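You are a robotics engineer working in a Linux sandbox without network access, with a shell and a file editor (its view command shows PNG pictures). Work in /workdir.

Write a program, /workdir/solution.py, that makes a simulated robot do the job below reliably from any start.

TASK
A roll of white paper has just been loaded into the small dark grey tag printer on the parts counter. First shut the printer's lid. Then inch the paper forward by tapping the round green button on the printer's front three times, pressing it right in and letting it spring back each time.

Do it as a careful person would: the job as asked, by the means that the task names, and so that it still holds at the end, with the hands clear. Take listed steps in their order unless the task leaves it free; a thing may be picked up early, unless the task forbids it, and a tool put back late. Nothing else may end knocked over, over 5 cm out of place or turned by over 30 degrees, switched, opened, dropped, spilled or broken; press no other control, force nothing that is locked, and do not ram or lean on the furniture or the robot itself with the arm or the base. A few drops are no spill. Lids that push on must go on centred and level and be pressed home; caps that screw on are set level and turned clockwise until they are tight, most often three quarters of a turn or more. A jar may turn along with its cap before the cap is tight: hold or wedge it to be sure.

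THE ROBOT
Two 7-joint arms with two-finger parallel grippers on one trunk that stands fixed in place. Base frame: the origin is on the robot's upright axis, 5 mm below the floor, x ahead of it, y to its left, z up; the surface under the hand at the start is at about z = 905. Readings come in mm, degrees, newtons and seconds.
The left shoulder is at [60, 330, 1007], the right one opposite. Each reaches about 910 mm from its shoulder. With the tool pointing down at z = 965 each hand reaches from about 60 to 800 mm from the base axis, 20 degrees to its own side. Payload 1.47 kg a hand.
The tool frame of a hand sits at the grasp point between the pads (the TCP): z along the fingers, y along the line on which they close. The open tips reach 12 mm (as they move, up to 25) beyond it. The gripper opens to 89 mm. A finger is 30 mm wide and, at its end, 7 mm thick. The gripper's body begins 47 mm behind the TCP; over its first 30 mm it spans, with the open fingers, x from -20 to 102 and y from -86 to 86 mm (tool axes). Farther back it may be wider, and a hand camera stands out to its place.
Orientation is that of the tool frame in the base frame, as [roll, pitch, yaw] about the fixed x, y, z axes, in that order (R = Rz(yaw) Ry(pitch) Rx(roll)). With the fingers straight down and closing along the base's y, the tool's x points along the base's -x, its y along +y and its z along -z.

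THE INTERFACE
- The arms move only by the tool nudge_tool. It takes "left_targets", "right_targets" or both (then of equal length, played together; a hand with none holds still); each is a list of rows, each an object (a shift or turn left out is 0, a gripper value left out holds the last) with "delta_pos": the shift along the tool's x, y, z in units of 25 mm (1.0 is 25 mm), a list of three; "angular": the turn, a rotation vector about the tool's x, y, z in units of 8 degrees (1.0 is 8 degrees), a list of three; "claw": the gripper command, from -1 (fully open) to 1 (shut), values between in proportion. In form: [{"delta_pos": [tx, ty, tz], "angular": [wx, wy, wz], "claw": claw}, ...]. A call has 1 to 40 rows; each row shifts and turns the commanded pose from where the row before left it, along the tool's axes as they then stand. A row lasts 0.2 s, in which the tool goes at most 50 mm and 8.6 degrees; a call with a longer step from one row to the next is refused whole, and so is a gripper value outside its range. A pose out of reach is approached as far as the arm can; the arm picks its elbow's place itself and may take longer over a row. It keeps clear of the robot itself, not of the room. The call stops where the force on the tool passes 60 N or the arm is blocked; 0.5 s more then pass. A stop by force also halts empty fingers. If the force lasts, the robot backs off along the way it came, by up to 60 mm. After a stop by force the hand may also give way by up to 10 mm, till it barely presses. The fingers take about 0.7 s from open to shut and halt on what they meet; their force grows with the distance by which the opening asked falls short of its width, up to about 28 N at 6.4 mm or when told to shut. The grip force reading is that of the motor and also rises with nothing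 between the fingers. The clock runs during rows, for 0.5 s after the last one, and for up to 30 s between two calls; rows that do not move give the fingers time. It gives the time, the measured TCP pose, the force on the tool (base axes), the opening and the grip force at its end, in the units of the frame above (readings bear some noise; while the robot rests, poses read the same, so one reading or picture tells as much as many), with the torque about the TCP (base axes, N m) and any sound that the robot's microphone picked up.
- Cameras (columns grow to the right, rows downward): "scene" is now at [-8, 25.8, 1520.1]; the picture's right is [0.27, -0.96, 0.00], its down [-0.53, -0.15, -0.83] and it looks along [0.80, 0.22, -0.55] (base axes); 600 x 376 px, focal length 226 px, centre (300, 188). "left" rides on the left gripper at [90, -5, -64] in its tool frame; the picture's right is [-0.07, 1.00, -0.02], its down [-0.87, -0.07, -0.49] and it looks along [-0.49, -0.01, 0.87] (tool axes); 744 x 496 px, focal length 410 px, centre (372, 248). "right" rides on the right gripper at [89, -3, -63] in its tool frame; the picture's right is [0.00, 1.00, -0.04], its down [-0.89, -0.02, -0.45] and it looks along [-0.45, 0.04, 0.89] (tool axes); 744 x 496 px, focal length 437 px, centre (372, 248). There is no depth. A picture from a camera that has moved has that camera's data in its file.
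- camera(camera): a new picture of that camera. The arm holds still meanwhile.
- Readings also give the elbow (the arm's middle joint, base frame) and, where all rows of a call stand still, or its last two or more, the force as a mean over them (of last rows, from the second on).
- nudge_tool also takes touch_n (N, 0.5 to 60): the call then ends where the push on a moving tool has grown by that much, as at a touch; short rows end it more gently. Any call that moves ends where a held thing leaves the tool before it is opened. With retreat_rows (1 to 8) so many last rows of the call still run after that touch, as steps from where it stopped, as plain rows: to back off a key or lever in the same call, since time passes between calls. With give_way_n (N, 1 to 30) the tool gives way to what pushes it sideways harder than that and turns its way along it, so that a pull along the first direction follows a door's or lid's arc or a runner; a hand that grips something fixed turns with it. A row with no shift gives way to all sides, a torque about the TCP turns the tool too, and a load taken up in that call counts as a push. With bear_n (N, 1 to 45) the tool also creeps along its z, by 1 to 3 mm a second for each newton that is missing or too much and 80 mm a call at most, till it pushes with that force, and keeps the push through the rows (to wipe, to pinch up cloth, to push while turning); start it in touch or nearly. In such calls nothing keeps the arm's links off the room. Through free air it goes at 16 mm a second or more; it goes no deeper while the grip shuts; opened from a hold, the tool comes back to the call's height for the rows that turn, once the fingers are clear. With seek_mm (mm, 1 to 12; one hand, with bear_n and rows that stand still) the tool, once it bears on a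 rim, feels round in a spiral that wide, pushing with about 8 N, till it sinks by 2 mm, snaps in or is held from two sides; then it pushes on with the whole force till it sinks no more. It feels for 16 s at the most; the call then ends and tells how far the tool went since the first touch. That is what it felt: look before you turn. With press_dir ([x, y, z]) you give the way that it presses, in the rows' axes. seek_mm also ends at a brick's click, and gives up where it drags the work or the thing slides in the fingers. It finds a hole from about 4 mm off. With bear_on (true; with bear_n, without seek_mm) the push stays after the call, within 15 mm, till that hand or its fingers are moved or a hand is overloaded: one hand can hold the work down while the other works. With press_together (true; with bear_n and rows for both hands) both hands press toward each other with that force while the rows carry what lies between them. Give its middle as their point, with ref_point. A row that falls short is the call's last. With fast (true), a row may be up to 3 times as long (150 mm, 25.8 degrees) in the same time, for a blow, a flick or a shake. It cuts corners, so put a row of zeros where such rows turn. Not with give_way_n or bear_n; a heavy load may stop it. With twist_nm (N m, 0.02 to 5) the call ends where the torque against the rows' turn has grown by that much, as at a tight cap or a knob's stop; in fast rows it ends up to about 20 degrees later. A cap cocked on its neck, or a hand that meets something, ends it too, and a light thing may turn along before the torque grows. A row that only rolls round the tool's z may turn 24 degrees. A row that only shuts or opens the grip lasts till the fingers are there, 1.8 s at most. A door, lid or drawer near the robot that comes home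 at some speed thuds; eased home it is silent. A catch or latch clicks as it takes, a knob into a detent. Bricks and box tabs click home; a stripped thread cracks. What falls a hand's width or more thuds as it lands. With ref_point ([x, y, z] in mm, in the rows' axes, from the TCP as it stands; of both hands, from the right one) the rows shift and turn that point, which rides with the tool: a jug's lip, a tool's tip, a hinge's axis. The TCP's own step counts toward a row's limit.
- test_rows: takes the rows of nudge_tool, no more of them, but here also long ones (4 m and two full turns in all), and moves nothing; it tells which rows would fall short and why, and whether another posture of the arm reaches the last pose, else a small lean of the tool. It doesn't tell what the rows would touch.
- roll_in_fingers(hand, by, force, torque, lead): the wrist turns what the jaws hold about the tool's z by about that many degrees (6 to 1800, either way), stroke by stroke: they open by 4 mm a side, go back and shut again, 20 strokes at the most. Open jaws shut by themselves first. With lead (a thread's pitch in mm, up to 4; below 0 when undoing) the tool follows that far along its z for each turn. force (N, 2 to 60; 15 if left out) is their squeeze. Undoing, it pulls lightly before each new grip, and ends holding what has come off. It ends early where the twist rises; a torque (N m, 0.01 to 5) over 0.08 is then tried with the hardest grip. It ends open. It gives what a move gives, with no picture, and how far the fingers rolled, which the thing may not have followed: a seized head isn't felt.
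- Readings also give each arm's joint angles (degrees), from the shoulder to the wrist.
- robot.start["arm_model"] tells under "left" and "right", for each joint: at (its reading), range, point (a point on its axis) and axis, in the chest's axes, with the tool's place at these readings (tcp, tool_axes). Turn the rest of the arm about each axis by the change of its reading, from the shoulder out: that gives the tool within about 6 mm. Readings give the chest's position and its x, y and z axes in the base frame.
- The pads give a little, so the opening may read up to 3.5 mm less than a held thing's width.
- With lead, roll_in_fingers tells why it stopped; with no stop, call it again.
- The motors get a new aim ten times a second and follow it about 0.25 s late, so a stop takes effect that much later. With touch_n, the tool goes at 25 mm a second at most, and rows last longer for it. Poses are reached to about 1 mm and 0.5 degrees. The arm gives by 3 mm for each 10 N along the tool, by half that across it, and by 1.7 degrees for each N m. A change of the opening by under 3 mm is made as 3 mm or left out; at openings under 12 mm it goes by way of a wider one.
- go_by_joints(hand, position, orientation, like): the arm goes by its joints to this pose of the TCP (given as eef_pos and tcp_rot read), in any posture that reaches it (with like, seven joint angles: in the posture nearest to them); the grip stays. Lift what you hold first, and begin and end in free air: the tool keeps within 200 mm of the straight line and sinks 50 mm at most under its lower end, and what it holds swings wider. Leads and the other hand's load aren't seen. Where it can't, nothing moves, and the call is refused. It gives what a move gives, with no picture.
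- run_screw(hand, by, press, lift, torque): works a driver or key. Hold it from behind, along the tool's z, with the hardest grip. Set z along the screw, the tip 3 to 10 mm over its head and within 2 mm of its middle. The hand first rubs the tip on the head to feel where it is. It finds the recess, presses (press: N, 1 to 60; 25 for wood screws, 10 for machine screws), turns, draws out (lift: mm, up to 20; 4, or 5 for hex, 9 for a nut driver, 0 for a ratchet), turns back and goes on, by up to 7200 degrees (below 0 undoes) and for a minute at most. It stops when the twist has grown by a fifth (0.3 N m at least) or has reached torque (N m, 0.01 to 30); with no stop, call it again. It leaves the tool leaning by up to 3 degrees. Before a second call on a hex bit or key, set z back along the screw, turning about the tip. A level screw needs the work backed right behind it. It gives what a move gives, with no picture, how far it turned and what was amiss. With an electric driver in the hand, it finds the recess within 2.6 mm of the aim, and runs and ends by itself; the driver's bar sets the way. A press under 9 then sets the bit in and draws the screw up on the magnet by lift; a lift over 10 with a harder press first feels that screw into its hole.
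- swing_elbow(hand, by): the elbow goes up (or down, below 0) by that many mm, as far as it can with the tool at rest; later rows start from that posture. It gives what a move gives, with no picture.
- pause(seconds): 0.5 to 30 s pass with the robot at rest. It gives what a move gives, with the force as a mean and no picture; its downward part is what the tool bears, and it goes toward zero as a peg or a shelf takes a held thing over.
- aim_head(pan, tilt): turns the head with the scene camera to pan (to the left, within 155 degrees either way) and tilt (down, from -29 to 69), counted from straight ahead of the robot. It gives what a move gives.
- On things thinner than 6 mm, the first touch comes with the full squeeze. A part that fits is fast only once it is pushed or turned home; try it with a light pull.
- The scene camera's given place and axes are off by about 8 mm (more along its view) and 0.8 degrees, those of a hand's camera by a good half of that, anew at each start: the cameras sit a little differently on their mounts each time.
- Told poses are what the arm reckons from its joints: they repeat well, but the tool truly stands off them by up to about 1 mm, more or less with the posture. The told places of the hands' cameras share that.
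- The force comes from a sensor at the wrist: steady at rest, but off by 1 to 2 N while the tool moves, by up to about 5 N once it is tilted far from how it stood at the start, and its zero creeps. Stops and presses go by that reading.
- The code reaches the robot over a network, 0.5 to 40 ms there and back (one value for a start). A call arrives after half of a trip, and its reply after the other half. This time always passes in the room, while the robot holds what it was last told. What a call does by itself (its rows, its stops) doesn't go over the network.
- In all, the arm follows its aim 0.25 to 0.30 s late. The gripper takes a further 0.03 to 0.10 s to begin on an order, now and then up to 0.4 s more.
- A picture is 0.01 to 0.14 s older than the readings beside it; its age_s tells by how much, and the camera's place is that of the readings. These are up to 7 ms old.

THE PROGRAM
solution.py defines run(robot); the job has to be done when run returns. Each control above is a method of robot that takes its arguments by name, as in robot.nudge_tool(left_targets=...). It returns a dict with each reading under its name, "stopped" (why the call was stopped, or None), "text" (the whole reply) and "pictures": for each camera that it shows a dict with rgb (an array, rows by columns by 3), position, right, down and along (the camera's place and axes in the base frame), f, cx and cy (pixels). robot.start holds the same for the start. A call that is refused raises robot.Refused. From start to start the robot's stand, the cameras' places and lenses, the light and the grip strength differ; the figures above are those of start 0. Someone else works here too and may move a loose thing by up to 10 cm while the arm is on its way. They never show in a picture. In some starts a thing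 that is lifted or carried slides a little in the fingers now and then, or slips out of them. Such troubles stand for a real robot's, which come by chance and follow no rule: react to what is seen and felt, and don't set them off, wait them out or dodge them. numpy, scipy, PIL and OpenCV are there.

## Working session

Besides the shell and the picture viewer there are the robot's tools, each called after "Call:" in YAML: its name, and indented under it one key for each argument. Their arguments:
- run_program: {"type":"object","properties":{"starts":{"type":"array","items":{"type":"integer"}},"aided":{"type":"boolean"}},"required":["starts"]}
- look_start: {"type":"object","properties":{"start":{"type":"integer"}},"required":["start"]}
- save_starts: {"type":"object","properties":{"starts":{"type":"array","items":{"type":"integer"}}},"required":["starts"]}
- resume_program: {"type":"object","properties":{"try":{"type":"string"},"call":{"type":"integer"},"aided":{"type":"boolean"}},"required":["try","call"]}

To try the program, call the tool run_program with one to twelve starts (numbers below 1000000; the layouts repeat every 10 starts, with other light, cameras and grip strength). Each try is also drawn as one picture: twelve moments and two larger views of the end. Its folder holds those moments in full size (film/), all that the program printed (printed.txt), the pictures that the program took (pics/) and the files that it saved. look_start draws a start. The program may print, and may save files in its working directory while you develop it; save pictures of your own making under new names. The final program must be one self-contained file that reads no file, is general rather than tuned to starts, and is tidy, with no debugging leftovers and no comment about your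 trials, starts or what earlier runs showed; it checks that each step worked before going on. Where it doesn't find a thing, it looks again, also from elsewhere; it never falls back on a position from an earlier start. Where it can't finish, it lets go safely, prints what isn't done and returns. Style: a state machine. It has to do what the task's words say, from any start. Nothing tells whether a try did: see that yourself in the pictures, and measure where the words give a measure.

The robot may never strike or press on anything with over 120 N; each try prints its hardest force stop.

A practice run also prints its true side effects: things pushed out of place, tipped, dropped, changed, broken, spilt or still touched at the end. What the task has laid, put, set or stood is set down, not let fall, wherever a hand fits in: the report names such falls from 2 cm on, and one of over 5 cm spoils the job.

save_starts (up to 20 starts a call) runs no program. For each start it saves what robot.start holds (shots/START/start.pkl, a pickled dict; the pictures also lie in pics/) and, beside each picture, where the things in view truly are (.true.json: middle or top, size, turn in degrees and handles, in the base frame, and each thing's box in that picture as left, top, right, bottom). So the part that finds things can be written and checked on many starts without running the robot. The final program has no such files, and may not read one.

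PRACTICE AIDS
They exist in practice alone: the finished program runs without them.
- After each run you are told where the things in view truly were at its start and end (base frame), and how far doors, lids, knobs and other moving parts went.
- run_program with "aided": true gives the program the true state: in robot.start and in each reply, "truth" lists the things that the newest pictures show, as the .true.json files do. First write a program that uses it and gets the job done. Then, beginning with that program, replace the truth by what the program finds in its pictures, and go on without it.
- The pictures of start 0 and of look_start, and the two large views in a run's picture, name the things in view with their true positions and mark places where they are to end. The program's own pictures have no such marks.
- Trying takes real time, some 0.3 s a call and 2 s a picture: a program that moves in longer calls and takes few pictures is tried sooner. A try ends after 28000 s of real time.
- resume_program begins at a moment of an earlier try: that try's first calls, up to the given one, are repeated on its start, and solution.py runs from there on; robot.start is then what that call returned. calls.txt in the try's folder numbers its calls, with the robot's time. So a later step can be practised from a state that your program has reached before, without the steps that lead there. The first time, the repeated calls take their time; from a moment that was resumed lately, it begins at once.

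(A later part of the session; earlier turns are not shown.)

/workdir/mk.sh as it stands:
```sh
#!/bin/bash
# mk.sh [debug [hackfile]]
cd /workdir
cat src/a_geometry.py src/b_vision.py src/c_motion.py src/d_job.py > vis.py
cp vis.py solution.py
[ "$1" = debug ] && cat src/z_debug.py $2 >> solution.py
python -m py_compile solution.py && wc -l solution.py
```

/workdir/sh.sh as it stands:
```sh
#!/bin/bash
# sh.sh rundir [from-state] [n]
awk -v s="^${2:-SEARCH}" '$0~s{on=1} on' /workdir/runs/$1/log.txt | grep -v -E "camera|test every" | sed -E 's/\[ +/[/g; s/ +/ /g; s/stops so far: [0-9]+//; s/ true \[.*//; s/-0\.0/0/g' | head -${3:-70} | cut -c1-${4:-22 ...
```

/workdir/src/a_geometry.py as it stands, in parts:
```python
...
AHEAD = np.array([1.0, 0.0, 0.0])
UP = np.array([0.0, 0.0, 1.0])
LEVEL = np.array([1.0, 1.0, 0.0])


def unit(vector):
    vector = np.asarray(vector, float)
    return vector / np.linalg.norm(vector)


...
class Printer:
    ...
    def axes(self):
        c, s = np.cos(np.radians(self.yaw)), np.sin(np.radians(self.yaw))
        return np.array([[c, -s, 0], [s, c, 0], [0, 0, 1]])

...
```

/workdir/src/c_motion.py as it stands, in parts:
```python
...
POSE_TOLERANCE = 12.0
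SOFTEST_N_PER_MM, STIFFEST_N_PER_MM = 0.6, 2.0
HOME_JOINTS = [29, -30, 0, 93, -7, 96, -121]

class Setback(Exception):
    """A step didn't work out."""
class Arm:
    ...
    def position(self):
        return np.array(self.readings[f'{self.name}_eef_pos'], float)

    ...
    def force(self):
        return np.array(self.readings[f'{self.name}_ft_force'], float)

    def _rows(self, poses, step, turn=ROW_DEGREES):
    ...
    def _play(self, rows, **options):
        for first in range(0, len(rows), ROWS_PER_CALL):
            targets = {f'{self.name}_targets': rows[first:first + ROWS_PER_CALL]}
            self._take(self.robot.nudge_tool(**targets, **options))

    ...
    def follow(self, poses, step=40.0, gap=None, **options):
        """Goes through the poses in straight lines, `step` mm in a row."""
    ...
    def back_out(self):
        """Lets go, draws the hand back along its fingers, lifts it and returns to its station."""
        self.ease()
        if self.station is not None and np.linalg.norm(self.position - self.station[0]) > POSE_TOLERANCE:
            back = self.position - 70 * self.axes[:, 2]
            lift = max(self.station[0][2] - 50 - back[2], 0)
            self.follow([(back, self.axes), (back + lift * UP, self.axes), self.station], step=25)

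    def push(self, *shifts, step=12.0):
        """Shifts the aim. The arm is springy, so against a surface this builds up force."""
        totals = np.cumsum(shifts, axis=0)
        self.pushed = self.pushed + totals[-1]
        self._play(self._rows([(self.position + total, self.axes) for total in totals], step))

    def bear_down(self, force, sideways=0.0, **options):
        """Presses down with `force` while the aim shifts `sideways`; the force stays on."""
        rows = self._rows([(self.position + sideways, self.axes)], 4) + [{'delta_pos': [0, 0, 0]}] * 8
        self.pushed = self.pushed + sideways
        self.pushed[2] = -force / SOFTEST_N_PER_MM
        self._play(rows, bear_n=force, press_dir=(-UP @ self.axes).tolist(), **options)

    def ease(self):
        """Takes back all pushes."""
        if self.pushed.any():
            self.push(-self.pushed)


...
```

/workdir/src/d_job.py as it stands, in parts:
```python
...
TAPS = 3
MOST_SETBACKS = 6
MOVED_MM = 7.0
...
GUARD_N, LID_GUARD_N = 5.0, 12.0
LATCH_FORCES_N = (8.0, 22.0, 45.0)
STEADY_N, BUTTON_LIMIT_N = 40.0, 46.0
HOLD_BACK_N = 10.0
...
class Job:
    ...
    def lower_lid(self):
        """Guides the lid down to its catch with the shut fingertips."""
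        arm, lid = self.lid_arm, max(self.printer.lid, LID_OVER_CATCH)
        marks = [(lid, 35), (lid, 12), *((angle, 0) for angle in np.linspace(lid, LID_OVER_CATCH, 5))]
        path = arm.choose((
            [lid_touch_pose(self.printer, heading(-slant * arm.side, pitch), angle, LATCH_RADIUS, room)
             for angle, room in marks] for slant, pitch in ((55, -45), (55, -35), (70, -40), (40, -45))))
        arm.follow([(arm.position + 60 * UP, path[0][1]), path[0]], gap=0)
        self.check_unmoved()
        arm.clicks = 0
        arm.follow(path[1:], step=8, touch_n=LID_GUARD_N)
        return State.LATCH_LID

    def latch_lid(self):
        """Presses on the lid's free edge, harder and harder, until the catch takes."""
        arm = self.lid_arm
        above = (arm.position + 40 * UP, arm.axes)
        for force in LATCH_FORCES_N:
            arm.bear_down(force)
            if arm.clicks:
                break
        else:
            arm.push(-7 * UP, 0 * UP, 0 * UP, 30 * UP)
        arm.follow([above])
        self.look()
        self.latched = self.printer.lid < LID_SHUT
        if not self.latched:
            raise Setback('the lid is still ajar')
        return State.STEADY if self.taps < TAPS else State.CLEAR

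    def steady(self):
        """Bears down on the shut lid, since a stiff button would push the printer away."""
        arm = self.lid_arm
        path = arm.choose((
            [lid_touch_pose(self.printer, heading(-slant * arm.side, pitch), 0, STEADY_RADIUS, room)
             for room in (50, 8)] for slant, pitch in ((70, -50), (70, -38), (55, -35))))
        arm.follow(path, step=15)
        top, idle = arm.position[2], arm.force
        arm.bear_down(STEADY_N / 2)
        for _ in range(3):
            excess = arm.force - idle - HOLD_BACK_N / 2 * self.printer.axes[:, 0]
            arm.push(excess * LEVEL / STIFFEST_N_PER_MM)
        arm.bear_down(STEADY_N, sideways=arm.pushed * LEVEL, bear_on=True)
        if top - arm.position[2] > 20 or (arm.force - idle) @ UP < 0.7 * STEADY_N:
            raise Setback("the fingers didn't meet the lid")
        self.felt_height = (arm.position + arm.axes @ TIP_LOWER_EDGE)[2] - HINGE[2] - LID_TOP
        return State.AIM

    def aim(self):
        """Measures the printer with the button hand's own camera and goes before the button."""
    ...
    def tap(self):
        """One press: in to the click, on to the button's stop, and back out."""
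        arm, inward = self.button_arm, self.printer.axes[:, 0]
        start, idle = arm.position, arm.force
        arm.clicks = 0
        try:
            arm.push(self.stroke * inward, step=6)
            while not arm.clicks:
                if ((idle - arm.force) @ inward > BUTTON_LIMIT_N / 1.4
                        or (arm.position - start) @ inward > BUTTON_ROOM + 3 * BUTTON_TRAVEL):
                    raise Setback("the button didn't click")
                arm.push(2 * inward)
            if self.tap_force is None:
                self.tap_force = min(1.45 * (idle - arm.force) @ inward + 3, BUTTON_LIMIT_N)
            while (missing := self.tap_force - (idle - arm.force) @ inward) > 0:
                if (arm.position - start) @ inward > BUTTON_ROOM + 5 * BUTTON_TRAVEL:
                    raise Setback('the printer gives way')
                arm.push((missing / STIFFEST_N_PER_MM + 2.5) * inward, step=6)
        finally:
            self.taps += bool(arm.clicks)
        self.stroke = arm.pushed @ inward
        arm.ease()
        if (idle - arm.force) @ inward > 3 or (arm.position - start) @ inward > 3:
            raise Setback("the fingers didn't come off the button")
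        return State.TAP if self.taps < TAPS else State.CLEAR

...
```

Call:
run_program:
  starts: [7,12,26]
  aided: true

```text
start 7: the program ran to its end; ended at 267 s after 166 calls; force stops 1, the hardest at 60 N; side effects: none; picture: runs/011_start7/film.png
truly, at the start (base frame, mm): printer lid middle [826.0, 46.0, 1123.0], turned to 95.0 degrees (shut 0.0, open 95.0); print button middle [592.0, -25.0, 971.0], slid to -0.0 (shut 0.0, open 4.0); delivered oil filter middle [374.0, -170.0, 948.0], turned -117.0 degrees; delivered brake pads box middle [370.0, 13.0, 931.0], turned -67.0 degrees
truly, at the end (base frame, mm): printer lid middle [704.0, 35.0, 1011.0], turned to -0.0 degrees (shut 0.0, open 95.0); print button middle [592.0, -25.0, 971.0], slid to -0.0 (shut 0.0, open 4.0); delivered oil filter middle [374.0, -170.0, 948.0], turned -117.0 degrees; tag printer middle [647.0, 30.0, 948.0], turned -85.0 degrees; delivered brake pads box middle [370.0, 13.0, 931.0], turned -67.0 degrees
truly, parts that move: printer lid turns from 0 (shut) to 95 (open) degrees: 95 at the start, -0 to 95 on the way, -0 at the end; print button slides from 0 (shut) to 4 (open) mm: -0 at the start, -0 to -0 on the way, -0 at the end; scale pan slides from 0 (shut) to 3 (open) mm: -0 at the start, -0 to -0 on the way, -0 at the end
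cal [ 0.3 -1.7 -2.5  0.1 -0.9]
LATCH_LID: the left arm stopped: stopped in row 3 (left hand): the force on the tool passed its limit at 60 N (the readings are from after the stop); the commanded pose is now the measured one
cal [ 2.3 -1.7 -3.6  0.2  0. ]
STEADY: the left arm stopped: stopped in row 10 (left hand): the arm was blocked; the commanded pose is now the measured one
cal [ 2.7 -1.7 -4.   0.1  0.1]
STEADY: the left arm stopped: stopped in row 10 (left hand): the arm was blocked; the commanded pose is now the measured one
cal [ 2.3 -2.7 -1.3  0.4 -0.1]
STEADY: the left arm stopped: stopped in row 10 (left hand): the arm was blocked; the commanded pose is now the measured one
cal [ 2.7 -2.4 -3.5  0.1  0. ]
STEADY: the left arm stopped: stopped in row 10 (left hand): the arm was blocked; the commanded pose is now the measured one
cal [ 2.6 -1.3 -4.7  0.1  0.1]
STEADY: the left arm stopped: stopped in row 10 (left hand): the arm was blocked; the commanded pose is now the measured one
cal [ 1.7 -2.2 -2.4  0.4 -0.1]
STEADY: the left arm stopped: stopped in row 9 (left hand): the arm was blocked; the commanded pose is now the measured one
Not finished: the lid is shut, and 0 of 3 taps are done.

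start 12: the program ran to its end; ended at 295 s after 167 calls; force stops 0; side effects: none; picture: runs/011_start12/film.png
truly, at the start (base frame, mm): printer lid middle [875.0, 195.0, 1124.0], turned to 95.0 degrees (shut 0.0, open 95.0); print button middle [762.0, -22.0, 972.0], slid to -0.0 (shut 0.0, open 4.0)
truly, at the end (base frame, mm): printer lid middle [797.0, 100.0, 1013.0], turned to -0.0 degrees (shut 0.0, open 95.0); print button middle [762.0, -22.0, 972.0], slid to -0.0 (shut 0.0, open 4.0); delivered brake pads box middle [548.0, -98.0, 933.0], turned -63.0 degrees; tag printer middle [761.0, 55.0, 950.0], turned -39.0 degrees; oil filter middle [727.0, -182.0, 950.0], turned 97.0 degrees
truly, parts that move: printer lid turns from 0 (shut) to 95 (open) degrees: 95 at the start, -0 to 95 on the way, -0 at the end; print button slides from 0 (shut) to 4 (open) mm: -0 at the start, -0 to -0 on the way, -0 at the end; scale pan slides from 0 (shut) to 3 (open) mm: -0 at the start, -0 to -0 on the way, -0 at the end
cal [ 1.7  0.  -6.5 -0.1 -0.5]
STEADY: the left arm stopped: stopped in row 10 (left hand): the arm was blocked; the commanded pose is now the measured one
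cal [ 2.5 -0.2 -3.3  0.2  0.1]
STEADY: the left arm stopped: stopped in row 10 (left hand): the arm was blocked; the commanded pose is now the measured one
cal [ 2.  -0.9 -3.2  0.3  0.1]
STEADY: the left arm stopped: stopped in row 10 (left hand): the arm was blocked; the commanded pose is now the measured one
cal [ 2.  -0.2 -2.8  0.3  0. ]
STEADY: the left arm stopped: stopped in row 10 (left hand): the arm was blocked; the commanded pose is now the measured one
cal [ 2.4  0.  -3.2  0.3  0.1]
STEADY: the left arm stopped: stopped in row 10 (left hand): the arm was blocked; the commanded pose is now the measured one
cal [ 2.3 -1.2 -3.2  0.3  0.2]
STEADY: the left arm stopped: stopped in row 10 (left hand): the arm was blocked; the commanded pose is now the measured one
cal [ 1.9 -0.1 -2.6  0.3  0.1]
STEADY: the left arm stopped: stopped in row 10 (left hand): the arm was blocked; the commanded pose is now the measured one
Not finished: the lid is shut, and 0 of 3 taps are done.

start 26: the program ran to its end; ended at 282 s after 165 calls; force stops 0; side effects: none; picture: runs/011_start26/film.png
truly, at the start (base frame, mm): printer lid middle [802.0, 198.0, 1121.0], turned to 95.0 degrees (shut 0.0, open 95.0); print button middle [670.0, -8.0, 969.0], slid to -0.0 (shut 0.0, open 4.0); brake cleaner can cap middle [591.0, -161.0, 1082.0], turned 128.0 degrees; delivered brake pads box middle [442.0, -105.0, 930.0], turned -34.0 degrees; brake cleaner can middle [591.0, -161.0, 990.0], turned 128.0 degrees
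truly, at the end (base frame, mm): printer lid middle [716.0, 110.0, 1010.0], turned to -0.0 degrees (shut 0.0, open 95.0); print button middle [670.0, -8.0, 969.0], slid to -0.0 (shut 0.0, open 4.0); brake cleaner can cap middle [591.0, -161.0, 1082.0], turned 128.0 degrees; brake cleaner can middle [591.0, -161.0, 990.0], turned 128.0 degrees; delivered brake pads box middle [442.0, -105.0, 930.0], turned -34.0 degrees; tag printer middle [676.0, 69.0, 947.0], turned -45.0 degrees; delivered oil filter middle [683.0, -243.0, 947.0], turned -74.0 degrees
truly, parts that move: printer lid turns from 0 (shut) to 95 (open) degrees: 95 at the start, -0 to 95 on the way, -0 at the end; print button slides from 0 (shut) to 4 (open) mm: -0 at the start, -0 to -0 on the way, -0 at the end; scale pan slides from 0 (shut) to 3 (open) mm: -0 at the start, -0 to -0 on the way, -0 at the end
cal [ 0.5  0.2 -2.7 -0.3 -0.5]
STEADY: the left arm stopped: stopped in row 10 (left hand): the arm was blocked; the commanded pose is now the measured one
cal [ 0.5  0.5 -0.3 -0.2  0. ]
STEADY: the left arm stopped: stopped in row 10 (left hand): the arm was blocked; the commanded pose is now the measured one
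cal [ 2.1 -0.2 -1.5 -0.1  0.2]
STEADY: the left arm stopped: stopped in row 10 (left hand): the arm was blocked; the commanded pose is now the measured one
cal [ 1.5 -0.7 -0.5  0.2  0.1]
STEADY: the left arm stopped: stopped in row 10 (left hand): the arm was blocked; the commanded pose is now the measured one
cal [ 0.8  0.2 -0.1 -0.2  0.1]
STEADY: the left arm stopped: stopped in row 10 (left hand): the arm was blocked; the commanded pose is now the measured one
cal [ 2.2 -0.1 -1.1 -0.1  0.2]
STEADY: the left arm stopped: stopped in row 10 (left hand): the arm was blocked; the commanded pose is now the measured one
cal [ 1.2 -0.3 -0.3  0.1  0.1]
STEADY: the left arm stopped: stopped in row 10 (left hand): the arm was blocked; the commanded pose is now the measured one
Not finished: the lid is shut, and 0 of 3 taps are done.
```

```bash
cd /workdir && ./sh.sh 011_start7 LATCH 7 110;  ./sh.sh 011_start7 STEADY 7 110; ./sh.sh 011_start12 SURVEY 40 110 | grep -v locate | sed -n 6,29p
```

```text
LATCH_LID
 nu l 47.4 tcp [-8.1 5.7 160.6] F [-2.2 -0.8 7.6] Fo [0 0 0] J [40, 1, -12, 118, 44, 24, -57] lid 2.5 btn 0
 nu l 49.7 tcp [-8.1 5.9 159.1] F [-6.9 1.1 21.5] Fo [0 1 0] J [40, 1, -12, 119, 46, 22, -59] lid 2.2 btn 0
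 nu l 52.1 tcp [-8.5 6.4 156.5] F [-14.8 5.2 45.3] Fo [0 0 0] J [40, 1, -11, 120, 50, 21, -64] lid 1.6 btn 0
 nu l 53.0 tcp [-8.9 6.6 150.4] F [-4.1 -0.1 6.3] Fo [0 0 0] J [39, 1, -11, 120, 52, 20, -65] lid 0 btn 0 hear
RECOVER
 nu l 56.6 tcp [-24.4 238.1 339.5] F [-0.8 -1.3 3.9] Fo [0 0 0] J [36, -29, -34, 123, 51, 43, -78] lid 0 btn 0
STEADY
 nu l 93.4 tcp [123.8 5. 155.9] F [-1.3 -1.4 2.3] Fo [0 0 0] J [19, 30, -3, 76, 40, 53, -67] lid 0 btn 0 , the
 nu l 95.8 tcp [124.3 5. 152. ] F [-5.7 0.5 19.7] Fo [0 0 0] J [18, 30, -3, 77, 40, 51, -68] lid 0 btn 0 , the
 nu l 96.5 tcp [122.9 5.6 152.1] F [4.4 -3.3 18.3] Fo [0 0 0] J [18, 28, -2, 79, 41, 50, -69] lid 0 btn 0 , th
 nu l 97.2 tcp [123. 5.6 152. ] F [2.2 -2. 18.6] Fo [0 0 0] J [18, 29, -2, 78, 41, 50, -69] lid 0 btn 0 , the 
 nu l 98.0 tcp [122.9 5.6 152. ] F [3.7 -1.5 18.4] Fo [0 1 0] J [18, 28, -2, 79, 41, 50, -69] lid 0 btn 0 , th
 nu l 101.0 tcp [121.2 6.3 152.3] F [-1.8 -2. 4.3] Fo [1 0 0] J [18, 27, -1, 82, 42, 46, -72] lid 0 btn 0 , th
 nu l 19.5 tcp [-30.3 239.1 335.9] F [0.1 0.2 0. ] Fo [0 0 0] J [3, -32, 16, 135, -40, 13, 52] lid 95.0 btn 0
 calibrate [0.69, 0.72, 0.62] [1.7 0. -6.5 -0.1 -0.5] felt (None,) [0.1 -0. -0.7 1.4 -0.4 2.2] [0.5 0.3 0.1 2.
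HOOK_LID
 nu l 22.9 tcp [168. 136.5 317.3] F [0.2 0. -0.1] Fo [0 0 1] J [-35, 8, 40, 99, -95, 1, 83] lid 95.0 btn 0
 nu l 28.4 tcp [223.1 61.2 291.1] F [0.1 0.3 -0.1] Fo [0 0 1] J [-26, 30, 39, 79, -94, 9, 70] lid 95.0 btn 0
 nu l 36.6 tcp [62.2 74.5 205.1] F [0.5 -0.2 0.1] Fo [0 0 1] J [-26, 17, 50, 102, -69, 24, 9] lid 36.7 btn 0
 nu l 38.8 tcp [36.8 126.6 260. ] F [0.1 0.7 -0.4] Fo [0 0 1] J [-37, -4, 56, 114, -33, 17, -16] lid 36.7 btn 
LOWER_LID
 nu l 42.8 tcp [60. 6.2 305.6] F [-0. -0.4 -0.2] Fo [0 0 1] J [-3, 37, 50, 56, -54, 60, 38] lid 36.7 btn 0
 nu l 50.7 tcp [-9.2 5.7 161.8] F [0.4 0.3 0.7] Fo [0 0 1] J [-5, 32, 46, 84, -63, 43, 61] lid 2.6 btn 0
LATCH_LID
 nu l 53.1 tcp [-9.9 6. 158.6] F [0.3 1.8 7.8] Fo [0 0 0] J [-5, 32, 46, 85, -64, 42, 62] lid 1.8 btn 0
 nu l 55.5 tcp [-10.2 6.1 151. ] F [1.1 5.8 21.4] Fo [0 0 1] J [-5, 32, 44, 87, -66, 41, 65] lid 0 btn 0 heard
 nu l 56.9 tcp [-9.8 5.2 165.9] F [0.3 0.6 -0.1] Fo [0 0 1] J [-5, 32, 45, 84, -63, 43, 61] lid 0 btn 0
 nu l 57.8 tcp [-9.3 6.1 203. ] F [-0.4 -0. -0.4] Fo [0 0 1] J [-5, 31, 47, 80, -58, 47, 55] lid 0 btn 0
STEADY
 nu l 61.8 tcp [124.4 4.9 152.7] F [1.1 0.1 0.8] Fo [0 0 1] J [-18, 46, 53, 71, -49, 41, 20] lid 0 btn 0
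 nu l 64.2 tcp [123.8 5.8 152.3] F [0.4 3.7 20.4] Fo [0 0 1] J [-18, 45, 53, 73, -50, 38, 22] lid 0 btn 0
 nu l 65.0 tcp [123.7 5.9 152.3] F [4.2 -2.1 19.4] Fo [0 0 1] J [-19, 45, 52, 74, -50, 38, 22] lid 0 btn 0
 nu l 65.8 tcp [123.7 5.9 152.3] F [5.3 -2.1 19.2] Fo [0 0 1] J [-18, 44, 52, 74, -50, 38, 22] lid 0 btn 0
 nu l 66.5 tcp [123.7 5.8 152.3] F [4.5 1.8 20. ] Fo [0 0 1] J [-18, 45, 52, 73, -50, 38, 22] lid 0 btn 0
 nu l 69.6 tcp [123.2 6.1 152.4] F [0.1 1.6 3.1] Fo [0 0 1] J [-18, 43, 50, 76, -50, 35, 24] lid 0 btn 0  stop
RECOVER
 nu l 73.8 tcp [-31.1 238.5 336.6] F [0.8 -0. -0.1] Fo [0 0 1] J [-115, 35, 152, 129, -80, 41, 74] lid 0 btn 0
```

```bash
cd /workdir && python - <<'E'
s=open('src/c_motion.py').read()
a=s.index("    def bear_down(");b=s.index("    def ease(")
s=s[:a]+'''    def bear(self, force, direction, **options):
        """Presses along `direction` with `force`, which stays on until the arm is eased."""
        self.pushed = unit(direction) * force / SOFTEST_N_PER_MM
        self._play([{'delta_pos': [0, 0, 0]}] * 10, bear_n=min(force, MOST_BEAR_N),
                   press_dir=(unit(direction) @ self.axes).tolist(), **options)

'''+s[b:]
s=s.replace("HOME_JOINTS =","MOST_BEAR_N = 45.0\nHOME_JOINTS =")
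s=s.replace('''            self.follow([(back, self.axes), (back + lift * UP, self.axes), self.station], step=25)
''','''            self._play(self._rows([(back, self.axes), (back + lift * UP, self.axes), self.station], 25))
''')
open('src/c_motion.py','w').write(s)
s=open('src/d_job.py').read()
s=s.replace("arm.bear_down(force)","arm.bear(force, -UP - 0.1 * AHEAD)")
s=s.replace("arm.push(-7 * UP,","arm.push(-4 * UP,")
a=s.index("        top, idle = arm.position[2], arm.force");b=s.index("        self.felt_height = (arm")
s=s[:a]+'''        start, idle = arm.position, arm.force
        wanted = STEADY_N * UP + HOLD_BACK_N * self.printer.axes[:, 0]
        arm.push(-22 * UP, step=5)
        if (arm.force - idle) @ UP < 5:
            raise Setback("the fingers didn't meet the lid")
        for _ in range(4):
            arm.push((arm.force - idle - wanted / 2) / STIFFEST_N_PER_MM)
        strain = unit(start + arm.pushed - arm.position)
        arm.bear(-(wanted + idle) @ strain, strain, bear_on=True)
'''+s[b:]
s=s.replace("((55, -45), (55, -35), (70, -40), (40, -45))","((55, -50), (55, -38), (70, -40), (40, -45))")
s=s.replace("MOST_SETBACKS = 6","MOST_SETBACKS = 1")
open('src/d_job.py','w').write(s)
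s=open('src/a_geometry.py').read()
s=s.replace("LEVEL = np.array([1.0, 1.0, 0.0])\n","")
open('src/a_geometry.py','w').write(s)
E
./mk.sh debug
```

```text
898 solution.py
```

Call:
run_program:
  starts: [7,12]
  aided: true

```text
start 7: the program ran to its end; ended at 100 s after 61 calls; force stops 0; side effects: none; picture: runs/012_start7/film.png
truly, at the start (base frame, mm): printer lid middle [826.0, 46.0, 1123.0], turned to 95.0 degrees (shut 0.0, open 95.0); print button middle [592.0, -25.0, 971.0], slid to -0.0 (shut 0.0, open 4.0); delivered oil filter middle [374.0, -170.0, 948.0], turned -117.0 degrees; delivered brake pads box middle [370.0, 13.0, 931.0], turned -67.0 degrees
truly, at the end (base frame, mm): printer lid middle [704.0, 35.0, 1011.0], turned to -0.0 degrees (shut 0.0, open 95.0); print button middle [592.0, -25.0, 971.0], slid to -0.0 (shut 0.0, open 4.0); delivered oil filter middle [374.0, -170.0, 948.0], turned -117.0 degrees; delivered brake pads box middle [370.0, 13.0, 931.0], turned -67.0 degrees; tag printer middle [647.0, 30.0, 948.0], turned -85.0 degrees
truly, parts that move: printer lid turns from 0 (shut) to 95 (open) degrees: 95 at the start, -0 to 95 on the way, -0 at the end; print button slides from 0 (shut) to 4 (open) mm: -0 at the start, -0 to -0 on the way, -0 at the end; scale pan slides from 0 (shut) to 3 (open) mm: -0 at the start, -0 to -0 on the way, -0 at the end
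cal [ 0.4 -1.4 -3.2  0.1 -0.9]
STEADY: the left arm stopped: stopped in row 10 (left hand): the arm was blocked; the commanded pose is now the measured one
cal [ 1.8 -2.3 -3.6  0.2  0. ]
STEADY: the left arm stopped: stopped in row 10 (left hand): the arm was blocked; the commanded pose is now the measured one
Not finished: the lid is shut, and 0 of 3 taps are done.

start 12: the program ran to its end; ended at 109 s after 60 calls; force stops 0; side effects: none; picture: runs/012_start12/film.png
truly, at the start (base frame, mm): printer lid middle [875.0, 195.0, 1124.0], turned to 95.0 degrees (shut 0.0, open 95.0); print button middle [762.0, -22.0, 972.0], slid to -0.0 (shut 0.0, open 4.0)
truly, at the end (base frame, mm): printer lid middle [797.0, 100.0, 1013.0], turned to -0.0 degrees (shut 0.0, open 95.0); print button middle [762.0, -22.0, 972.0], slid to -0.0 (shut 0.0, open 4.0); delivered brake pads box middle [548.0, -98.0, 933.0], turned -63.0 degrees; tag printer middle [761.0, 55.0, 950.0], turned -39.0 degrees; oil filter middle [727.0, -182.0, 950.0], turned 97.0 degrees
truly, parts that move: printer lid turns from 0 (shut) to 95 (open) degrees: 95 at the start, -0 to 95 on the way, -0 at the end; print button slides from 0 (shut) to 4 (open) mm: -0 at the start, -0 to -0 on the way, -0 at the end; scale pan slides from 0 (shut) to 3 (open) mm: -0 at the start, -0 to -0 on the way, -0 at the end
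cal [ 2.  -0.2 -6.8 -0.2 -0.6]
STEADY: the left arm stopped: stopped in row 10 (left hand): the arm was blocked; the commanded pose is now the measured one
cal [ 2.5 -0.3 -3.6  0.3  0. ]
STEADY: the left arm stopped: stopped in row 10 (left hand): the arm was blocked; the commanded pose is now the measured one
Not finished: the lid is shut, and 0 of 3 taps are done.
```

```bash
cd /workdir && ./sh.sh 012_start7 LATCH 60 135; ./sh.sh 012_start12 STEADY 50 135
```

```text
LATCH_LID
 nu l 45.0 tcp [-8.4 4.2 161.1] F [0.4 -0.6 8.1] Fo [0 0 0] J [40, 2, -13, 116, 32, 28, -47] lid 2.5 btn 0
 nu l 47.5 tcp [-9. 4.6 159.2] F [-2.6 0.9 22.6] Fo [0 0 0] J [40, 2, -13, 117, 34, 26, -48] lid 2.1 btn 0
 nu l 50.0 tcp [-9.8 5.1 150.8] F [-5.2 2.3 40. ] Fo [0 1 0] J [40, 2, -12, 119, 38, 23, -52] lid 0 btn 0 heard: click
 nu l 52.0 tcp [-3.2 3.2 188.8] F [-1.1 -1.3 2.3] Fo [0 0 0] J [39, 2, -13, 111, 29, 33, -43] lid 0 btn 0
 nu l 52.7 tcp [-7.9 3. 206.3] F [-1. -0.9 2.3] Fo [0 1 0] J [39, 0, -13, 110, 26, 35, -40] lid 0 btn 0
 locate 0.93 btn True [0.4 -0.6 -3.3 0.2 -0.1] 0.1s
STEADY
 nu l 55.8 tcp [123.2 5.4 155.8] F [-1.2 -1.5 2.2] Fo [0 0 0] J [24, 30, -10, 76, 44, 54, -69] lid 0 btn 0
 nu l 57.3 tcp [123. 5.2 152. ] F [-5.5 0.5 19.2] Fo [0 0 0] J [23, 30, -9, 77, 45, 52, -71] lid 0 btn 0
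 nu l 58.1 tcp [122.6 5.3 152. ] F [4.5 -4.4 20.4] Fo [0 0 0] J [25, 29, -12, 79, 47, 51, -72] lid 0 btn 0
 nu l 58.8 tcp [122.6 5.2 152. ] F [2.9 -2.1 21.5] Fo [0 0 0] J [25, 29, -12, 79, 46, 51, -72] lid 0 btn 0
 nu l 59.5 tcp [122.6 5.2 152. ] F [3. -1.9 21.6] Fo [0 0 0] J [25, 29, -12, 79, 46, 51, -72] lid 0 btn 0
 nu l 60.3 tcp [122.5 5.3 151.9] F [5.4 -2.8 21.1] Fo [0 0 0] J [25, 29, -12, 79, 46, 51, -72] lid 0 btn 0
 nu l 63.3 tcp [122.1 5.8 152.1] F [-1.2 -2.3 4. ] Fo [0 1 0] J [25, 27, -10, 82, 48, 48, -75] lid 0 btn 0  stopped in row 10 (left han
RECOVER
 nu l 67.2 tcp [-25.8 237.8 339.7] F [-1. -1.4 3.9] Fo [0 0 0] J [16, -24, -21, 122, 60, 51, -83] lid 0 btn 0 
SEARCH
 locate 0.81 btn True [-0.2 -23.1 -3.2 0.4 28.3] 0.1s
SURVEY
 go l 69.4 tcp [-221.4 193.6 411.4] F [-0.6 0.4 0.9] Fo [0 0 0] J [29, -31, 0, 95, -7, 95, -121] lid 0 btn 0 
 go r 71.4 tcp [-255.3 -204.9 412.4] F [0. 0.2 0.1] Fo [-1 0 1] J [30, -31, 0, 94, -7, 96, -121] lid 0 btn 0 
 nu r 73.5 tcp [-268.7 -183.9 375.4] F [0.1 0.8 0.2] Fo [-1 1 1] J [52, -47, -10, 115, -15, 80, -167] lid 0 btn 0 
 locate 0.94 btn True [0.2 0.8 -3.2 0.2 0.1] 0.3s
 nu l 75.7 tcp [-187.2 117.6 327.4] F [-0.6 1. 2.1] Fo [0 0 1] J [42, -39, -3, 124, -18, 60, -154] lid 0 btn 0 
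 locate 0.94 btn True [0.7 -0. -3.1 -0.1 -0.2] 0.1s
 nu l 81.8 tcp [-78.4 209.9 335.8] F [-1.1 -0.7 4. ] Fo [0 1 0] J [27, -40, -17, 137, 46, 28, -64] lid 0 btn 0 
 locate 0.79 btn False [0.3 -2.4 -3.3 0.1 0.2] 0.8s
 calibrate [0.93, 0.93, 0.79] [1.8 -2.3 -3.6 0.2 0. ] felt (None,) [0.1 0.1 0.2 -2.3 0.3 -0.4] [0.3 0.2 0.1 -4.1 0.9 -7.1]
 locate 0.94 btn True [2.2 -3.1 -3.6 0.1 -0. ] 0.1s
STEADY
 nu l 88.4 tcp [125.9 5.9 154.9] F [-1.1 -1.7 1.7] Fo [0 0 0] J [30, 31, -20, 75, 50, 56, -71] lid 0 btn 0 
 nu l 89.9 tcp [126. 6.4 152.1] F [-5.5 0.2 20.5] Fo [0 0 0] J [30, 31, -20, 76, 51, 55, -73] lid 0 btn 0 
 nu l 90.7 tcp [124.5 6.9 151.9] F [4.7 -3.7 19.1] Fo [0 0 0] J [31, 30, -20, 78, 51, 53, -74] lid 0 btn 0 
 nu l 91.4 tcp [124.5 6.9 151.9] F [0.7 -0.9 21.7] Fo [0 0 0] J [31, 30, -20, 78, 51, 53, -73] lid 0 btn 0 
 nu l 92.1 tcp [123.9 7. 152.1] F [5.5 -3.5 20.8] Fo [0 0 0] J [31, 30, -20, 79, 51, 53, -74] lid 0 btn 0 
 nu l 92.8 tcp [124. 6.9 152.1] F [3.6 -2. 21.1] Fo [0 0 0] J [31, 30, -20, 78, 51, 53, -74] lid 0 btn 0 
 nu l 95.9 tcp [123.9 7.2 152.2] F [-1.4 -1.6 3.9] Fo [0 1 0] J [30, 28, -18, 81, 52, 50, -76] lid 0 btn 0  stopped in row 10 (left han
RECOVER
 nu l 100.0 tcp [-79.1 209.5 336.2] F [-0.7 -0.7 4. ] Fo [0 1 0] J [26, -41, -16, 138, 46, 27, -64] lid 0 btn 0 
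STEADY
 nu l 61.0 tcp [123.1 5.3 152.7] F [0.3 0.1 2.2] Fo [0 0 1] J [-17, 45, 52, 72, -47, 40, 20] lid 0 btn 0
 nu l 62.6 tcp [123. 6.1 152.5] F [-0.3 4.5 22.2] Fo [0 0 1] J [-18, 44, 51, 73, -48, 38, 21] lid 0 btn 0
 nu l 63.3 tcp [122.9 6.3 152.4] F [3.7 -3.7 21.1] Fo [0 0 0] J [-18, 44, 51, 74, -48, 37, 22] lid 0 btn 0
 nu l 64.1 tcp [122.9 6.3 152.4] F [3.5 0.4 22.7] Fo [0 0 1] J [-18, 44, 51, 74, -48, 37, 22] lid 0 btn 0
 nu l 64.9 tcp [122.8 6.2 152.4] F [4.6 1.2 22.9] Fo [0 0 1] J [-18, 44, 51, 74, -48, 37, 22] lid 0 btn 0
 nu l 65.7 tcp [122.8 6.2 152.4] F [5.3 -1.5 21.5] Fo [0 0 1] J [-18, 44, 51, 74, -48, 37, 22] lid 0 btn 0
 nu l 68.8 tcp [122.2 6.8 152.4] F [-0.5 1.4 2.3] Fo [0 0 0] J [-18, 42, 49, 77, -49, 33, 24] lid 0 btn 0  stopped in row 10 (left hand
RECOVER
 nu l 73.7 tcp [-33.2 237.6 336.3] F [0.6 -0.3 -0.4] Fo [0 0 1] J [-28, -44, 46, 135, 33, 12, -3] lid 0 btn 0 
SEARCH
 locate 0.49 btn True [5.1 -14.9 -6.8 0.2 4.4] 0.6s
SURVEY
 go l 77.3 tcp [-92.6 401. 410.5] F [0.5 0.4 -0.2] Fo [0 0 1] J [30, -31, 0, 95, -7, 95, -121] lid 0 btn 0 
 go r 79.2 tcp [-401.9 148.2 411. ] F [-0. -0.3 0.4] Fo [0 0 0] J [30, -31, 0, 95, -7, 95, -121] lid 0 btn 0 
 nu r 81.4 tcp [-280.9 130.1 371.6] F [0.2 0.1 0.4] Fo [0 0 0] J [46, -25, -12, 104, -8, 69, -175] lid 0 btn 0 
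 locate 0.79 btn True [0.7 0.9 -6.7 0.1 -0.2] 0.3s
 nu l 83.5 tcp [-49.2 270.8 323.5] F [-0.1 0.2 -0.2] Fo [0 0 1] J [38, -27, -8, 117, -19, 55, -155] lid 0 btn 0 
 locate 0.85 btn False [-1.5 1.1 -6.4 -0.5 0.2] 0.4s
 nu l 90.9 tcp [-78.7 212.7 334.5] F [0.1 -0.1 -0.2] Fo [0 0 1] J [14, -25, 20, 125, -59, 36, 78] lid 0 btn 0 
 locate 0.72 btn False [0.4 0.6 -6.5 -0.1 1. ] 0.2s
 calibrate [0.79, 0.86, 0.83] [2.5 -0.3 -3.6 0.3 0. ] felt (None,) [0.1 -0.2 -0.1 0.5 0.1 6. ] [-0. 0.2 0.2 -0.3 -0.7 -6.8]
 locate 0.78 btn True [3.2 -0.9 -3.6 0.2 -0.1] 0.1s
STEADY
 nu l 97.0 tcp [124.7 6.7 153.4] F [0.4 -0.2 0.1] Fo [0 0 1] J [5, 35, 15, 74, -10, 33, 2] lid 0 btn 0 
 nu l 98.6 tcp [123.9 7. 152.3] F [-1.3 4.5 17.5] Fo [0 0 1] J [5, 34, 14, 76, -10, 30, 2] lid 0 btn 0 
 nu l 99.4 tcp [123.7 7.4 152.2] F [3.3 -2.8 18. ] Fo [0 0 1] J [5, 34, 14, 77, -10, 28, 3] lid 0 btn 0 
 nu l 100.2 tcp [123.7 7.3 152.2] F [2.9 1.1 19.2] Fo [0 0 1] J [5, 34, 14, 77, -11, 28, 3] lid 0 btn 0 
 nu l 101.0 tcp [123.6 7.4 152.2] F [5.6 -2.8 18.8] Fo [0 0 1] J [5, 33, 14, 78, -11, 28, 3] lid 0 btn 0 
 nu l 101.7 tcp [123.7 7.4 152.2] F [3.9 1.3 20.2] Fo [0 0 1] J [5, 34, 14, 77, -11, 28, 3] lid 0 btn 0 
 nu l 104.8 tcp [122.9 7.8 152.5] F [0.1 0.7 2.1] Fo [0 0 1] J [6, 32, 13, 80, -12, 24, 4] lid 0 btn 0  stopped in row 10 (left hand): 
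RECOVER
 nu l 109.0 tcp [-77.4 212.1 332. ] F [0.4 -0. -0.2] Fo [0 0 1] J [4, -27, 27, 125, -53, 32, 74] lid 0 btn 0 
```

```bash
cd /workdir && grep -E "^(2[6-9]|3[0-5]) " runs/012_start12/calls.txt | tr '\n' ';'; echo; grep -E "^(2[6-9]|3[0-5]) " runs/012_start7/calls.txt | tr '\n' ';'
cat src/a_geometry.py > solution.py; cat >> solution.py <<'E'
def run(robot):
    L=dict(robot.start)
    def ax(h='left'): return Rotation.from_euler('xyz',L[h+'_tcp_rot'],degrees=True).as_matrix()
    p0=np.array(L['left_eef_pos'])+[0,0,1]
    def go(tag,ds,h='left',**kw):
        if 'press_dir' in kw: kw['press_dir']=(unit(kw['press_dir'])@ax()).tolist()
        o=robot.nudge_tool(**{h+'_targets':[{'delta_pos':(np.array(d,float)@ax(h)/25).tolist()} for d in ds]},**kw);L.update(o)
        if tag: print(tag,o['left_eef_pos'],o['left_tcp_rot'],o['left_ft_force'],'BLOCKED' if o['stopped'] else '')
        elif o['stopped']: print('  release blocked')
    def reset(d):
        go('',[-unit(d)*12]*5); go('',[(p0-L['left_eef_pos'])/4]*4)
    V=(0,0,-1);T=(-0.25,-0.12,-1)
    go('A',[(0,0,0)]*10,bear_n=40,press_dir=V,bear_on=True);reset(V)
    go('B',[(0,0,0)]*10,bear_n=40,press_dir=T,bear_on=True)
    go('B right',[(0,0,5)]*2,h='right');go('B right',[(0,0,-1)]*10,h='right');reset(T)
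    go('C',[(0,0,0)]*10,bear_n=40,press_dir=T)
    go('C right',[(0,0,5)]*2,h='right');reset(T)
    go('D20',[(0,0,0)]*10,bear_n=20,press_dir=V)
    go('D45',[(0,0,0)]*10,bear_n=45,press_dir=V);reset(V)
    go('E8',[(0,0,0)]*10,bear_n=8,press_dir=V)
    go('E45',[(0,0,0)]*10,bear_n=45,press_dir=V);reset(V)
    go('F20',[(0,0,0)]*10,bear_n=20,press_dir=V,bear_on=True)
    go('F45',[(0,0,0)]*10,bear_n=45,press_dir=V,bear_on=True);reset(V)
    go('G45',[(0,0,0)]*15,bear_n=45,press_dir=V);reset(V)
E
```

```text
26 53.9 s nudge_tool;27 55.5 s nudge_tool;28 57.1 s nudge_tool;29 57.1 s camera;30 58.0 s test_rows;31 61.0 s nudge_tool;32 62.6 s nudge_tool;33 63.3 s nudge_tool;34 64.1 s nudge_tool;35 64.9 s nudge_tool;
26 47.5 s nudge_tool;27 50.0 s nudge_tool;28 52.0 s nudge_tool;29 52.7 s nudge_tool;30 52.7 s camera;31 52.9 s test_rows;32 55.8 s nudge_tool;33 57.3 s nudge_tool;34 58.1 s nudge_tool;35 58.8 s nudge_tool;
```

Call:
resume_program:
  try: "012_start12"
  call: 31

```text
start 12: the program ran to its end; ended at 119 s after 27 calls; force stops 0; side effects: the hand isn't clear of printer lid; picture: runs/013_start12/film.png
truly, at the start (base frame, mm): printer lid middle [875.0, 195.0, 1124.0], turned to 95.0 degrees (shut 0.0, open 95.0); print button middle [762.0, -22.0, 972.0], slid to -0.0 (shut 0.0, open 4.0)
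truly, at the end (base frame, mm): printer lid middle [797.0, 100.0, 1013.0], turned to -0.0 degrees (shut 0.0, open 95.0); print button middle [762.0, -22.0, 972.0], slid to -0.0 (shut 0.0, open 4.0); roll of tag paper middle [802.0, 106.0, 942.0], turned -39.0 degrees; tag printer middle [761.0, 55.0, 950.0], turned -39.0 degrees; tag printer's cord middle [924.0, 111.0, 911.0]; oil filter middle [727.0, -182.0, 950.0], turned 97.0 degrees; delivered brake pads box middle [548.0, -98.0, 933.0], turned -63.0 degrees; scale pan middle [1033.0, -166.0, 952.0], slid to -0.0 (shut 0.0, open 3.0); core scale middle [1033.0, -166.0, 920.0], turned -54.0 degrees; delivered oil filter middle [770.0, -316.0, 950.0], turned -55.0 degrees
truly, parts that move: printer lid turns from 0 (shut) to 95 (open) degrees: 95 at the start, -0 to 95 on the way, -0 at the end; print button slides from 0 (shut) to 4 (open) mm: -0 at the start, -0 to -0 on the way, -0 at the end; scale pan slides from 0 (shut) to 3 (open) mm: -0 at the start, -0 to -0 on the way, -0 at the end
A [802.8, 115.3, 1046.9] [-179.7, -42.7, -19.3] [-1.4, 0.9, 2.8] BLOCKED
B [800.6, 114.7, 1046.5] [-178.7, -47.0, -19.4] [0.6, -0.3, 0.7] BLOCKED
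B right [800.6, 114.7, 1046.5] [-178.8, -47.0, -19.4] [0.2, 0.3, 0.8] 
B right [800.6, 114.7, 1046.5] [-178.7, -47.0, -19.4] [0.3, 0.5, 1.2] 
C [801.7, 115.6, 1046.1] [-177.5, -51.3, -19.8] [0.0, -0.1, 0.7] BLOCKED
C right [801.5, 115.6, 1045.9] [-177.4, -51.4, -19.8] [1.0, 0.7, 2.0] 
D20 [802.8, 115.4, 1045.3] [-177.1, -53.1, -20.1] [-3.8, 3.2, 20.1] 
D45 [802.9, 115.4, 1045.2] [-176.5, -55.4, -20.6] [0.0, 0.4, 1.4] BLOCKED
E8 [803.5, 115.1, 1044.8] [-176.2, -56.1, -20.8] [-0.8, 1.5, 8.2] 
E45 [802.5, 115.3, 1044.4] [-174.8, -59.2, -21.9] [0.1, -0.4, 1.7] BLOCKED
F20 [801.9, 115.1, 1043.6] [-174.4, -60.9, -22.4] [-5.4, 3.5, 19.6] 
F45 [801.6, 115.1, 1043.4] [-173.5, -63.3, -23.2] [-0.8, 1.1, 2.5] BLOCKED
G45 [803.3, 115.3, 1042.3] [-171.1, -67.3, -25.2] [-0.4, -0.2, 3.1] BLOCKED
```

```bash
cd /workdir && cat src/a_geometry.py > solution.py; cat >> solution.py <<'E'
def run(robot):
    L=dict(robot.start)
    def ax(h='left'): return Rotation.from_euler('xyz',L[h+'_tcp_rot'],degrees=True).as_matrix()
    p0=np.array(L['left_eef_pos'])+[0,0,3]
    def go(tag,ds,h='left',**kw):
        t=L['time_s']
        o=robot.nudge_tool(**{h+'_targets':[{'delta_pos':(np.array(d,float)@ax(h)/25).tolist()} for d in ds]},**kw);L.update(o)
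        if tag: print(tag,round(o['time_s']-t,1),o['left_eef_pos'],o['left_tcp_rot'],o['left_ft_force'],o['stopped'])
        return o
    def reset(): go('',[(p0-L['left_eef_pos'])/4]*4)
    reset()
    go('A',[(-0.25,0,-2.5)]*36+[(0,0,10)]*2,touch_n=46,retreat_rows=2);reset()
    go('B',[(-0.25,0,-2.5)]*36,touch_n=22);reset()
    for i in range(16):
        if go(f'C{3*i+24-3}',[(-0.25*k,-0.1*k,-k) for k in ([6]*4 if i==0 else [3])])['stopped']: break
    go('',[(0,0,20)]*4)
E
```

```text
(no output)
```

Call:
resume_program:
  try: "012_start12"
  call: 31

```text
start 12: the program ran to its end; ended at 83 s after 13 calls; force stops 0; side effects: none; picture: runs/014_start12/film.png
truly, at the start (base frame, mm): printer lid middle [875.0, 195.0, 1124.0], turned to 95.0 degrees (shut 0.0, open 95.0); print button middle [762.0, -22.0, 972.0], slid to -0.0 (shut 0.0, open 4.0)
truly, at the end (base frame, mm): printer lid middle [797.0, 100.0, 1013.0], turned to -0.0 degrees (shut 0.0, open 95.0); print button middle [762.0, -22.0, 972.0], slid to -0.0 (shut 0.0, open 4.0); tag printer middle [761.0, 55.0, 950.0], turned -39.0 degrees; tag printer's cord middle [924.0, 111.0, 911.0]; oil filter middle [727.0, -182.0, 950.0], turned 97.0 degrees; delivered brake pads box middle [548.0, -98.0, 933.0], turned -63.0 degrees; scale pan middle [1033.0, -166.0, 952.0], slid to -0.0 (shut 0.0, open 3.0); core scale middle [1033.0, -166.0, 920.0], turned -54.0 degrees
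truly, parts that move: printer lid turns from 0 (shut) to 95 (open) degrees: 95 at the start, -0 to 95 on the way, -0 at the end; print button slides from 0 (shut) to 4 (open) mm: -0 at the start, -0 to -0 on the way, -0 at the end; scale pan slides from 0 (shut) to 3 (open) mm: -0 at the start, -0 to -0 on the way, -0 at the end
A 6.1 [802.2, 115.2, 1064.9] [-179.6, -44.2, -19.3] [-0.2, 0.1, 0.2] None
B 3.1 [802.4, 115.6, 1046.5] [-179.4, -46.4, -19.4] [0.0, 0.1, 1.3] stopped in row 13 (left hand): the force on the tool changed by as much as was asked; the commanded pose now lies on the row's line, as far along as the tool got
C21 1.4 [801.7, 114.6, 1046.1] [-178.9, -48.6, -19.4] [7.5, 1.9, 18.5] None
C24 0.7 [801.5, 114.6, 1046.0] [-178.8, -49.0, -19.5] [9.3, 2.0, 20.9] None
C27 0.8 [801.4, 114.6, 1045.9] [-178.7, -49.2, -19.6] [8.9, 2.3, 23.3] None
C30 0.8 [801.2, 114.6, 1045.9] [-178.6, -49.6, -19.6] [10.8, 2.4, 26.3] None
C33 0.8 [801.0, 114.9, 1045.9] [-178.5, -49.9, -19.6] [12.2, 2.6, 28.8] None
C36 0.8 [800.8, 114.9, 1045.8] [-178.4, -50.3, -19.6] [14.0, 2.8, 30.7] None
C39 1.3 [800.6, 114.9, 1046.0] [-178.3, -50.6, -19.7] [0.6, -0.4, 0.6] stopped in row 1 (left hand): the arm was blocked; the commanded pose is now the measured one
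```

```bash
cd /workdir && python - <<'E'
s=open('src/c_motion.py').read()
a=s.index("    def push(");b=s.index("    def ease(")
s=s[:a]+'''    def press(self, direction, force, reach):
        """Goes at most `reach` along `direction` until it presses with `force`, and backs off."""
        deepest = self.position + reach * unit(direction)
        rows = self._rows([(deepest, self.axes)], 2.5)
        retreat = {'delta_pos': (-0.5 * unit(direction) @ self.axes).tolist()}
        self._play(rows + [retreat], touch_n=force, retreat_rows=1)

    def push(self, shift, step=12.0):
        """Shifts the aim. The arm is springy, so against a surface this builds up force."""
        self.pushed = self.pushed + shift
        self._play(self._rows([(self.position + shift, self.axes)], step))

'''+s[b:]
s=s.replace("MOST_BEAR_N = 45.0\n","").replace("SOFTEST_N_PER_MM, STIFFEST_N_PER_MM = 0.6, 2.0\n","ARM_N_PER_MM = np.array([2.6, 2.6, 1.4])\nMOST_STRAIN_MM = 34.0\n")
open('src/c_motion.py','w').write(s)
s=open('src/d_job.py').read()
a=s.index("        for force in LATCH_FORCES_N");b=s.index("        arm.follow([above])")
s=s[:a]+'''        for force in LATCH_FORCES_N:
            arm.press(-UP - 0.1 * AHEAD, force, reach=25 + 1.25 * force)
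            if arm.clicks or arm.position[2] < above[0][2] - 65:
                break
'''+s[b:]
s=s.replace("(8.0, 22.0, 45.0)","(10.0, 25.0, 45.0, 50.0)").replace("STEADY_N, BUTTON_LIMIT_N = 40.0","STEADY_N, BUTTON_LIMIT_N = 34.0")
a=s.index("        arm.push(-22 * UP");b=s.index("        self.felt_height = (arm")
s=s[:a]+'''        for _ in range(6):
            strain = start + arm.pushed - arm.position
            goal = strain + (arm.force - idle - wanted) / ARM_N_PER_MM
            arm.push(goal * min(1, MOST_STRAIN_MM / np.linalg.norm(goal)) - strain, step=5)
            if (arm.force - idle) @ UP < 2:
                raise Setback("the fingers didn't meet the lid")
'''+s[b:]
s=s.replace("(missing / STIFFEST_N_PER_MM + 2.5)","(missing / 1.8 + 2.5)")
open('src/d_job.py','w').write(s)
E
./mk.sh debug
```

```text
895 solution.py
```

Call:
run_program:
  starts: [7,12]
  aided: true

```text
start 7: the program ran to its end; ended at 146 s after 86 calls; force stops 1, the hardest at 60 N; side effects: none; picture: runs/015_start7/film.png
truly, at the start (base frame, mm): printer lid middle [826.0, 46.0, 1123.0], turned to 95.0 degrees (shut 0.0, open 95.0); print button middle [592.0, -25.0, 971.0], slid to -0.0 (shut 0.0, open 4.0); delivered oil filter middle [374.0, -170.0, 948.0], turned -117.0 degrees; delivered brake pads box middle [370.0, 13.0, 931.0], turned -67.0 degrees
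truly, at the end (base frame, mm): printer lid middle [704.0, 35.0, 1011.0], turned to -0.0 degrees (shut 0.0, open 95.0); print button middle [592.0, -25.0, 971.0], slid to -0.0 (shut 0.0, open 4.0); delivered oil filter middle [374.0, -170.0, 948.0], turned -117.0 degrees; delivered brake pads box middle [370.0, 13.0, 931.0], turned -67.0 degrees; tag printer middle [647.0, 30.0, 948.0], turned -85.0 degrees; scale pan middle [672.0, -360.0, 951.0], slid to -0.0 (shut 0.0, open 3.0); tag printer's cord middle [800.0, -48.0, 910.0]; core scale middle [672.0, -360.0, 918.0], turned -142.0 degrees
truly, parts that move: printer lid turns from 0 (shut) to 95 (open) degrees: 95 at the start, -0 to 95 on the way, -0 at the end; print button slides from 0 (shut) to 4 (open) mm: -0 at the start, -0 to 4 on the way, -0 at the end; scale pan slides from 0 (shut) to 3 (open) mm: -0 at the start, -0 to -0 on the way, -0 at the end
cal [ 1.1 -1.5 -1.2  0.1 -0.1]
LATCH_LID: the left arm stopped: stopped in row 26 (left hand): the force on the tool passed its limit at 60 N (the readings are from after the stop); the commanded pose is now the measured one
cal [ 2.5 -2.1 -3.   0.2  0. ]
cal [-1.5 -1.5  1.4  0.4  0.4]
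Done: the lid is shut and the button was tapped 3 times.

start 12: the program ran to its end; ended at 136 s after 90 calls; force stops 0; side effects: none; picture: runs/015_start12/film.png
truly, at the start (base frame, mm): printer lid middle [875.0, 195.0, 1124.0], turned to 95.0 degrees (shut 0.0, open 95.0); print button middle [762.0, -22.0, 972.0], slid to -0.0 (shut 0.0, open 4.0)
truly, at the end (base frame, mm): printer lid middle [797.0, 100.0, 1013.0], turned to -0.0 degrees (shut 0.0, open 95.0); print button middle [762.0, -22.0, 972.0], slid to -0.0 (shut 0.0, open 4.0); oil filter middle [727.0, -182.0, 950.0], turned 97.0 degrees; delivered brake pads box middle [548.0, -98.0, 933.0], turned -63.0 degrees; delivered oil filter middle [770.0, -316.0, 950.0], turned -55.0 degrees; tag printer middle [761.0, 55.0, 950.0], turned -39.0 degrees; scale pan middle [1033.0, -166.0, 952.0], slid to -0.0 (shut 0.0, open 3.0); tag printer's cord middle [924.0, 111.0, 911.0]; core scale middle [1033.0, -166.0, 920.0], turned -54.0 degrees
truly, parts that move: printer lid turns from 0 (shut) to 95 (open) degrees: 95 at the start, -0 to 95 on the way, -0 at the end; print button slides from 0 (shut) to 4 (open) mm: -0 at the start, -0 to 4 on the way, -0 at the end; scale pan slides from 0 (shut) to 3 (open) mm: -0 at the start, -0 to -0 on the way, -0 at the end
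cal [ 1.8 -0.2 -6.7 -0.1 -0.5]
AIM: the right hand can't reach its place
cal [ 2.7 -0.3 -3.2  0.3  0. ]
cal [ 0.2  0.3  1.8  0.  -0.4]
Done: the lid is shut and the button was tapped 3 times.
```

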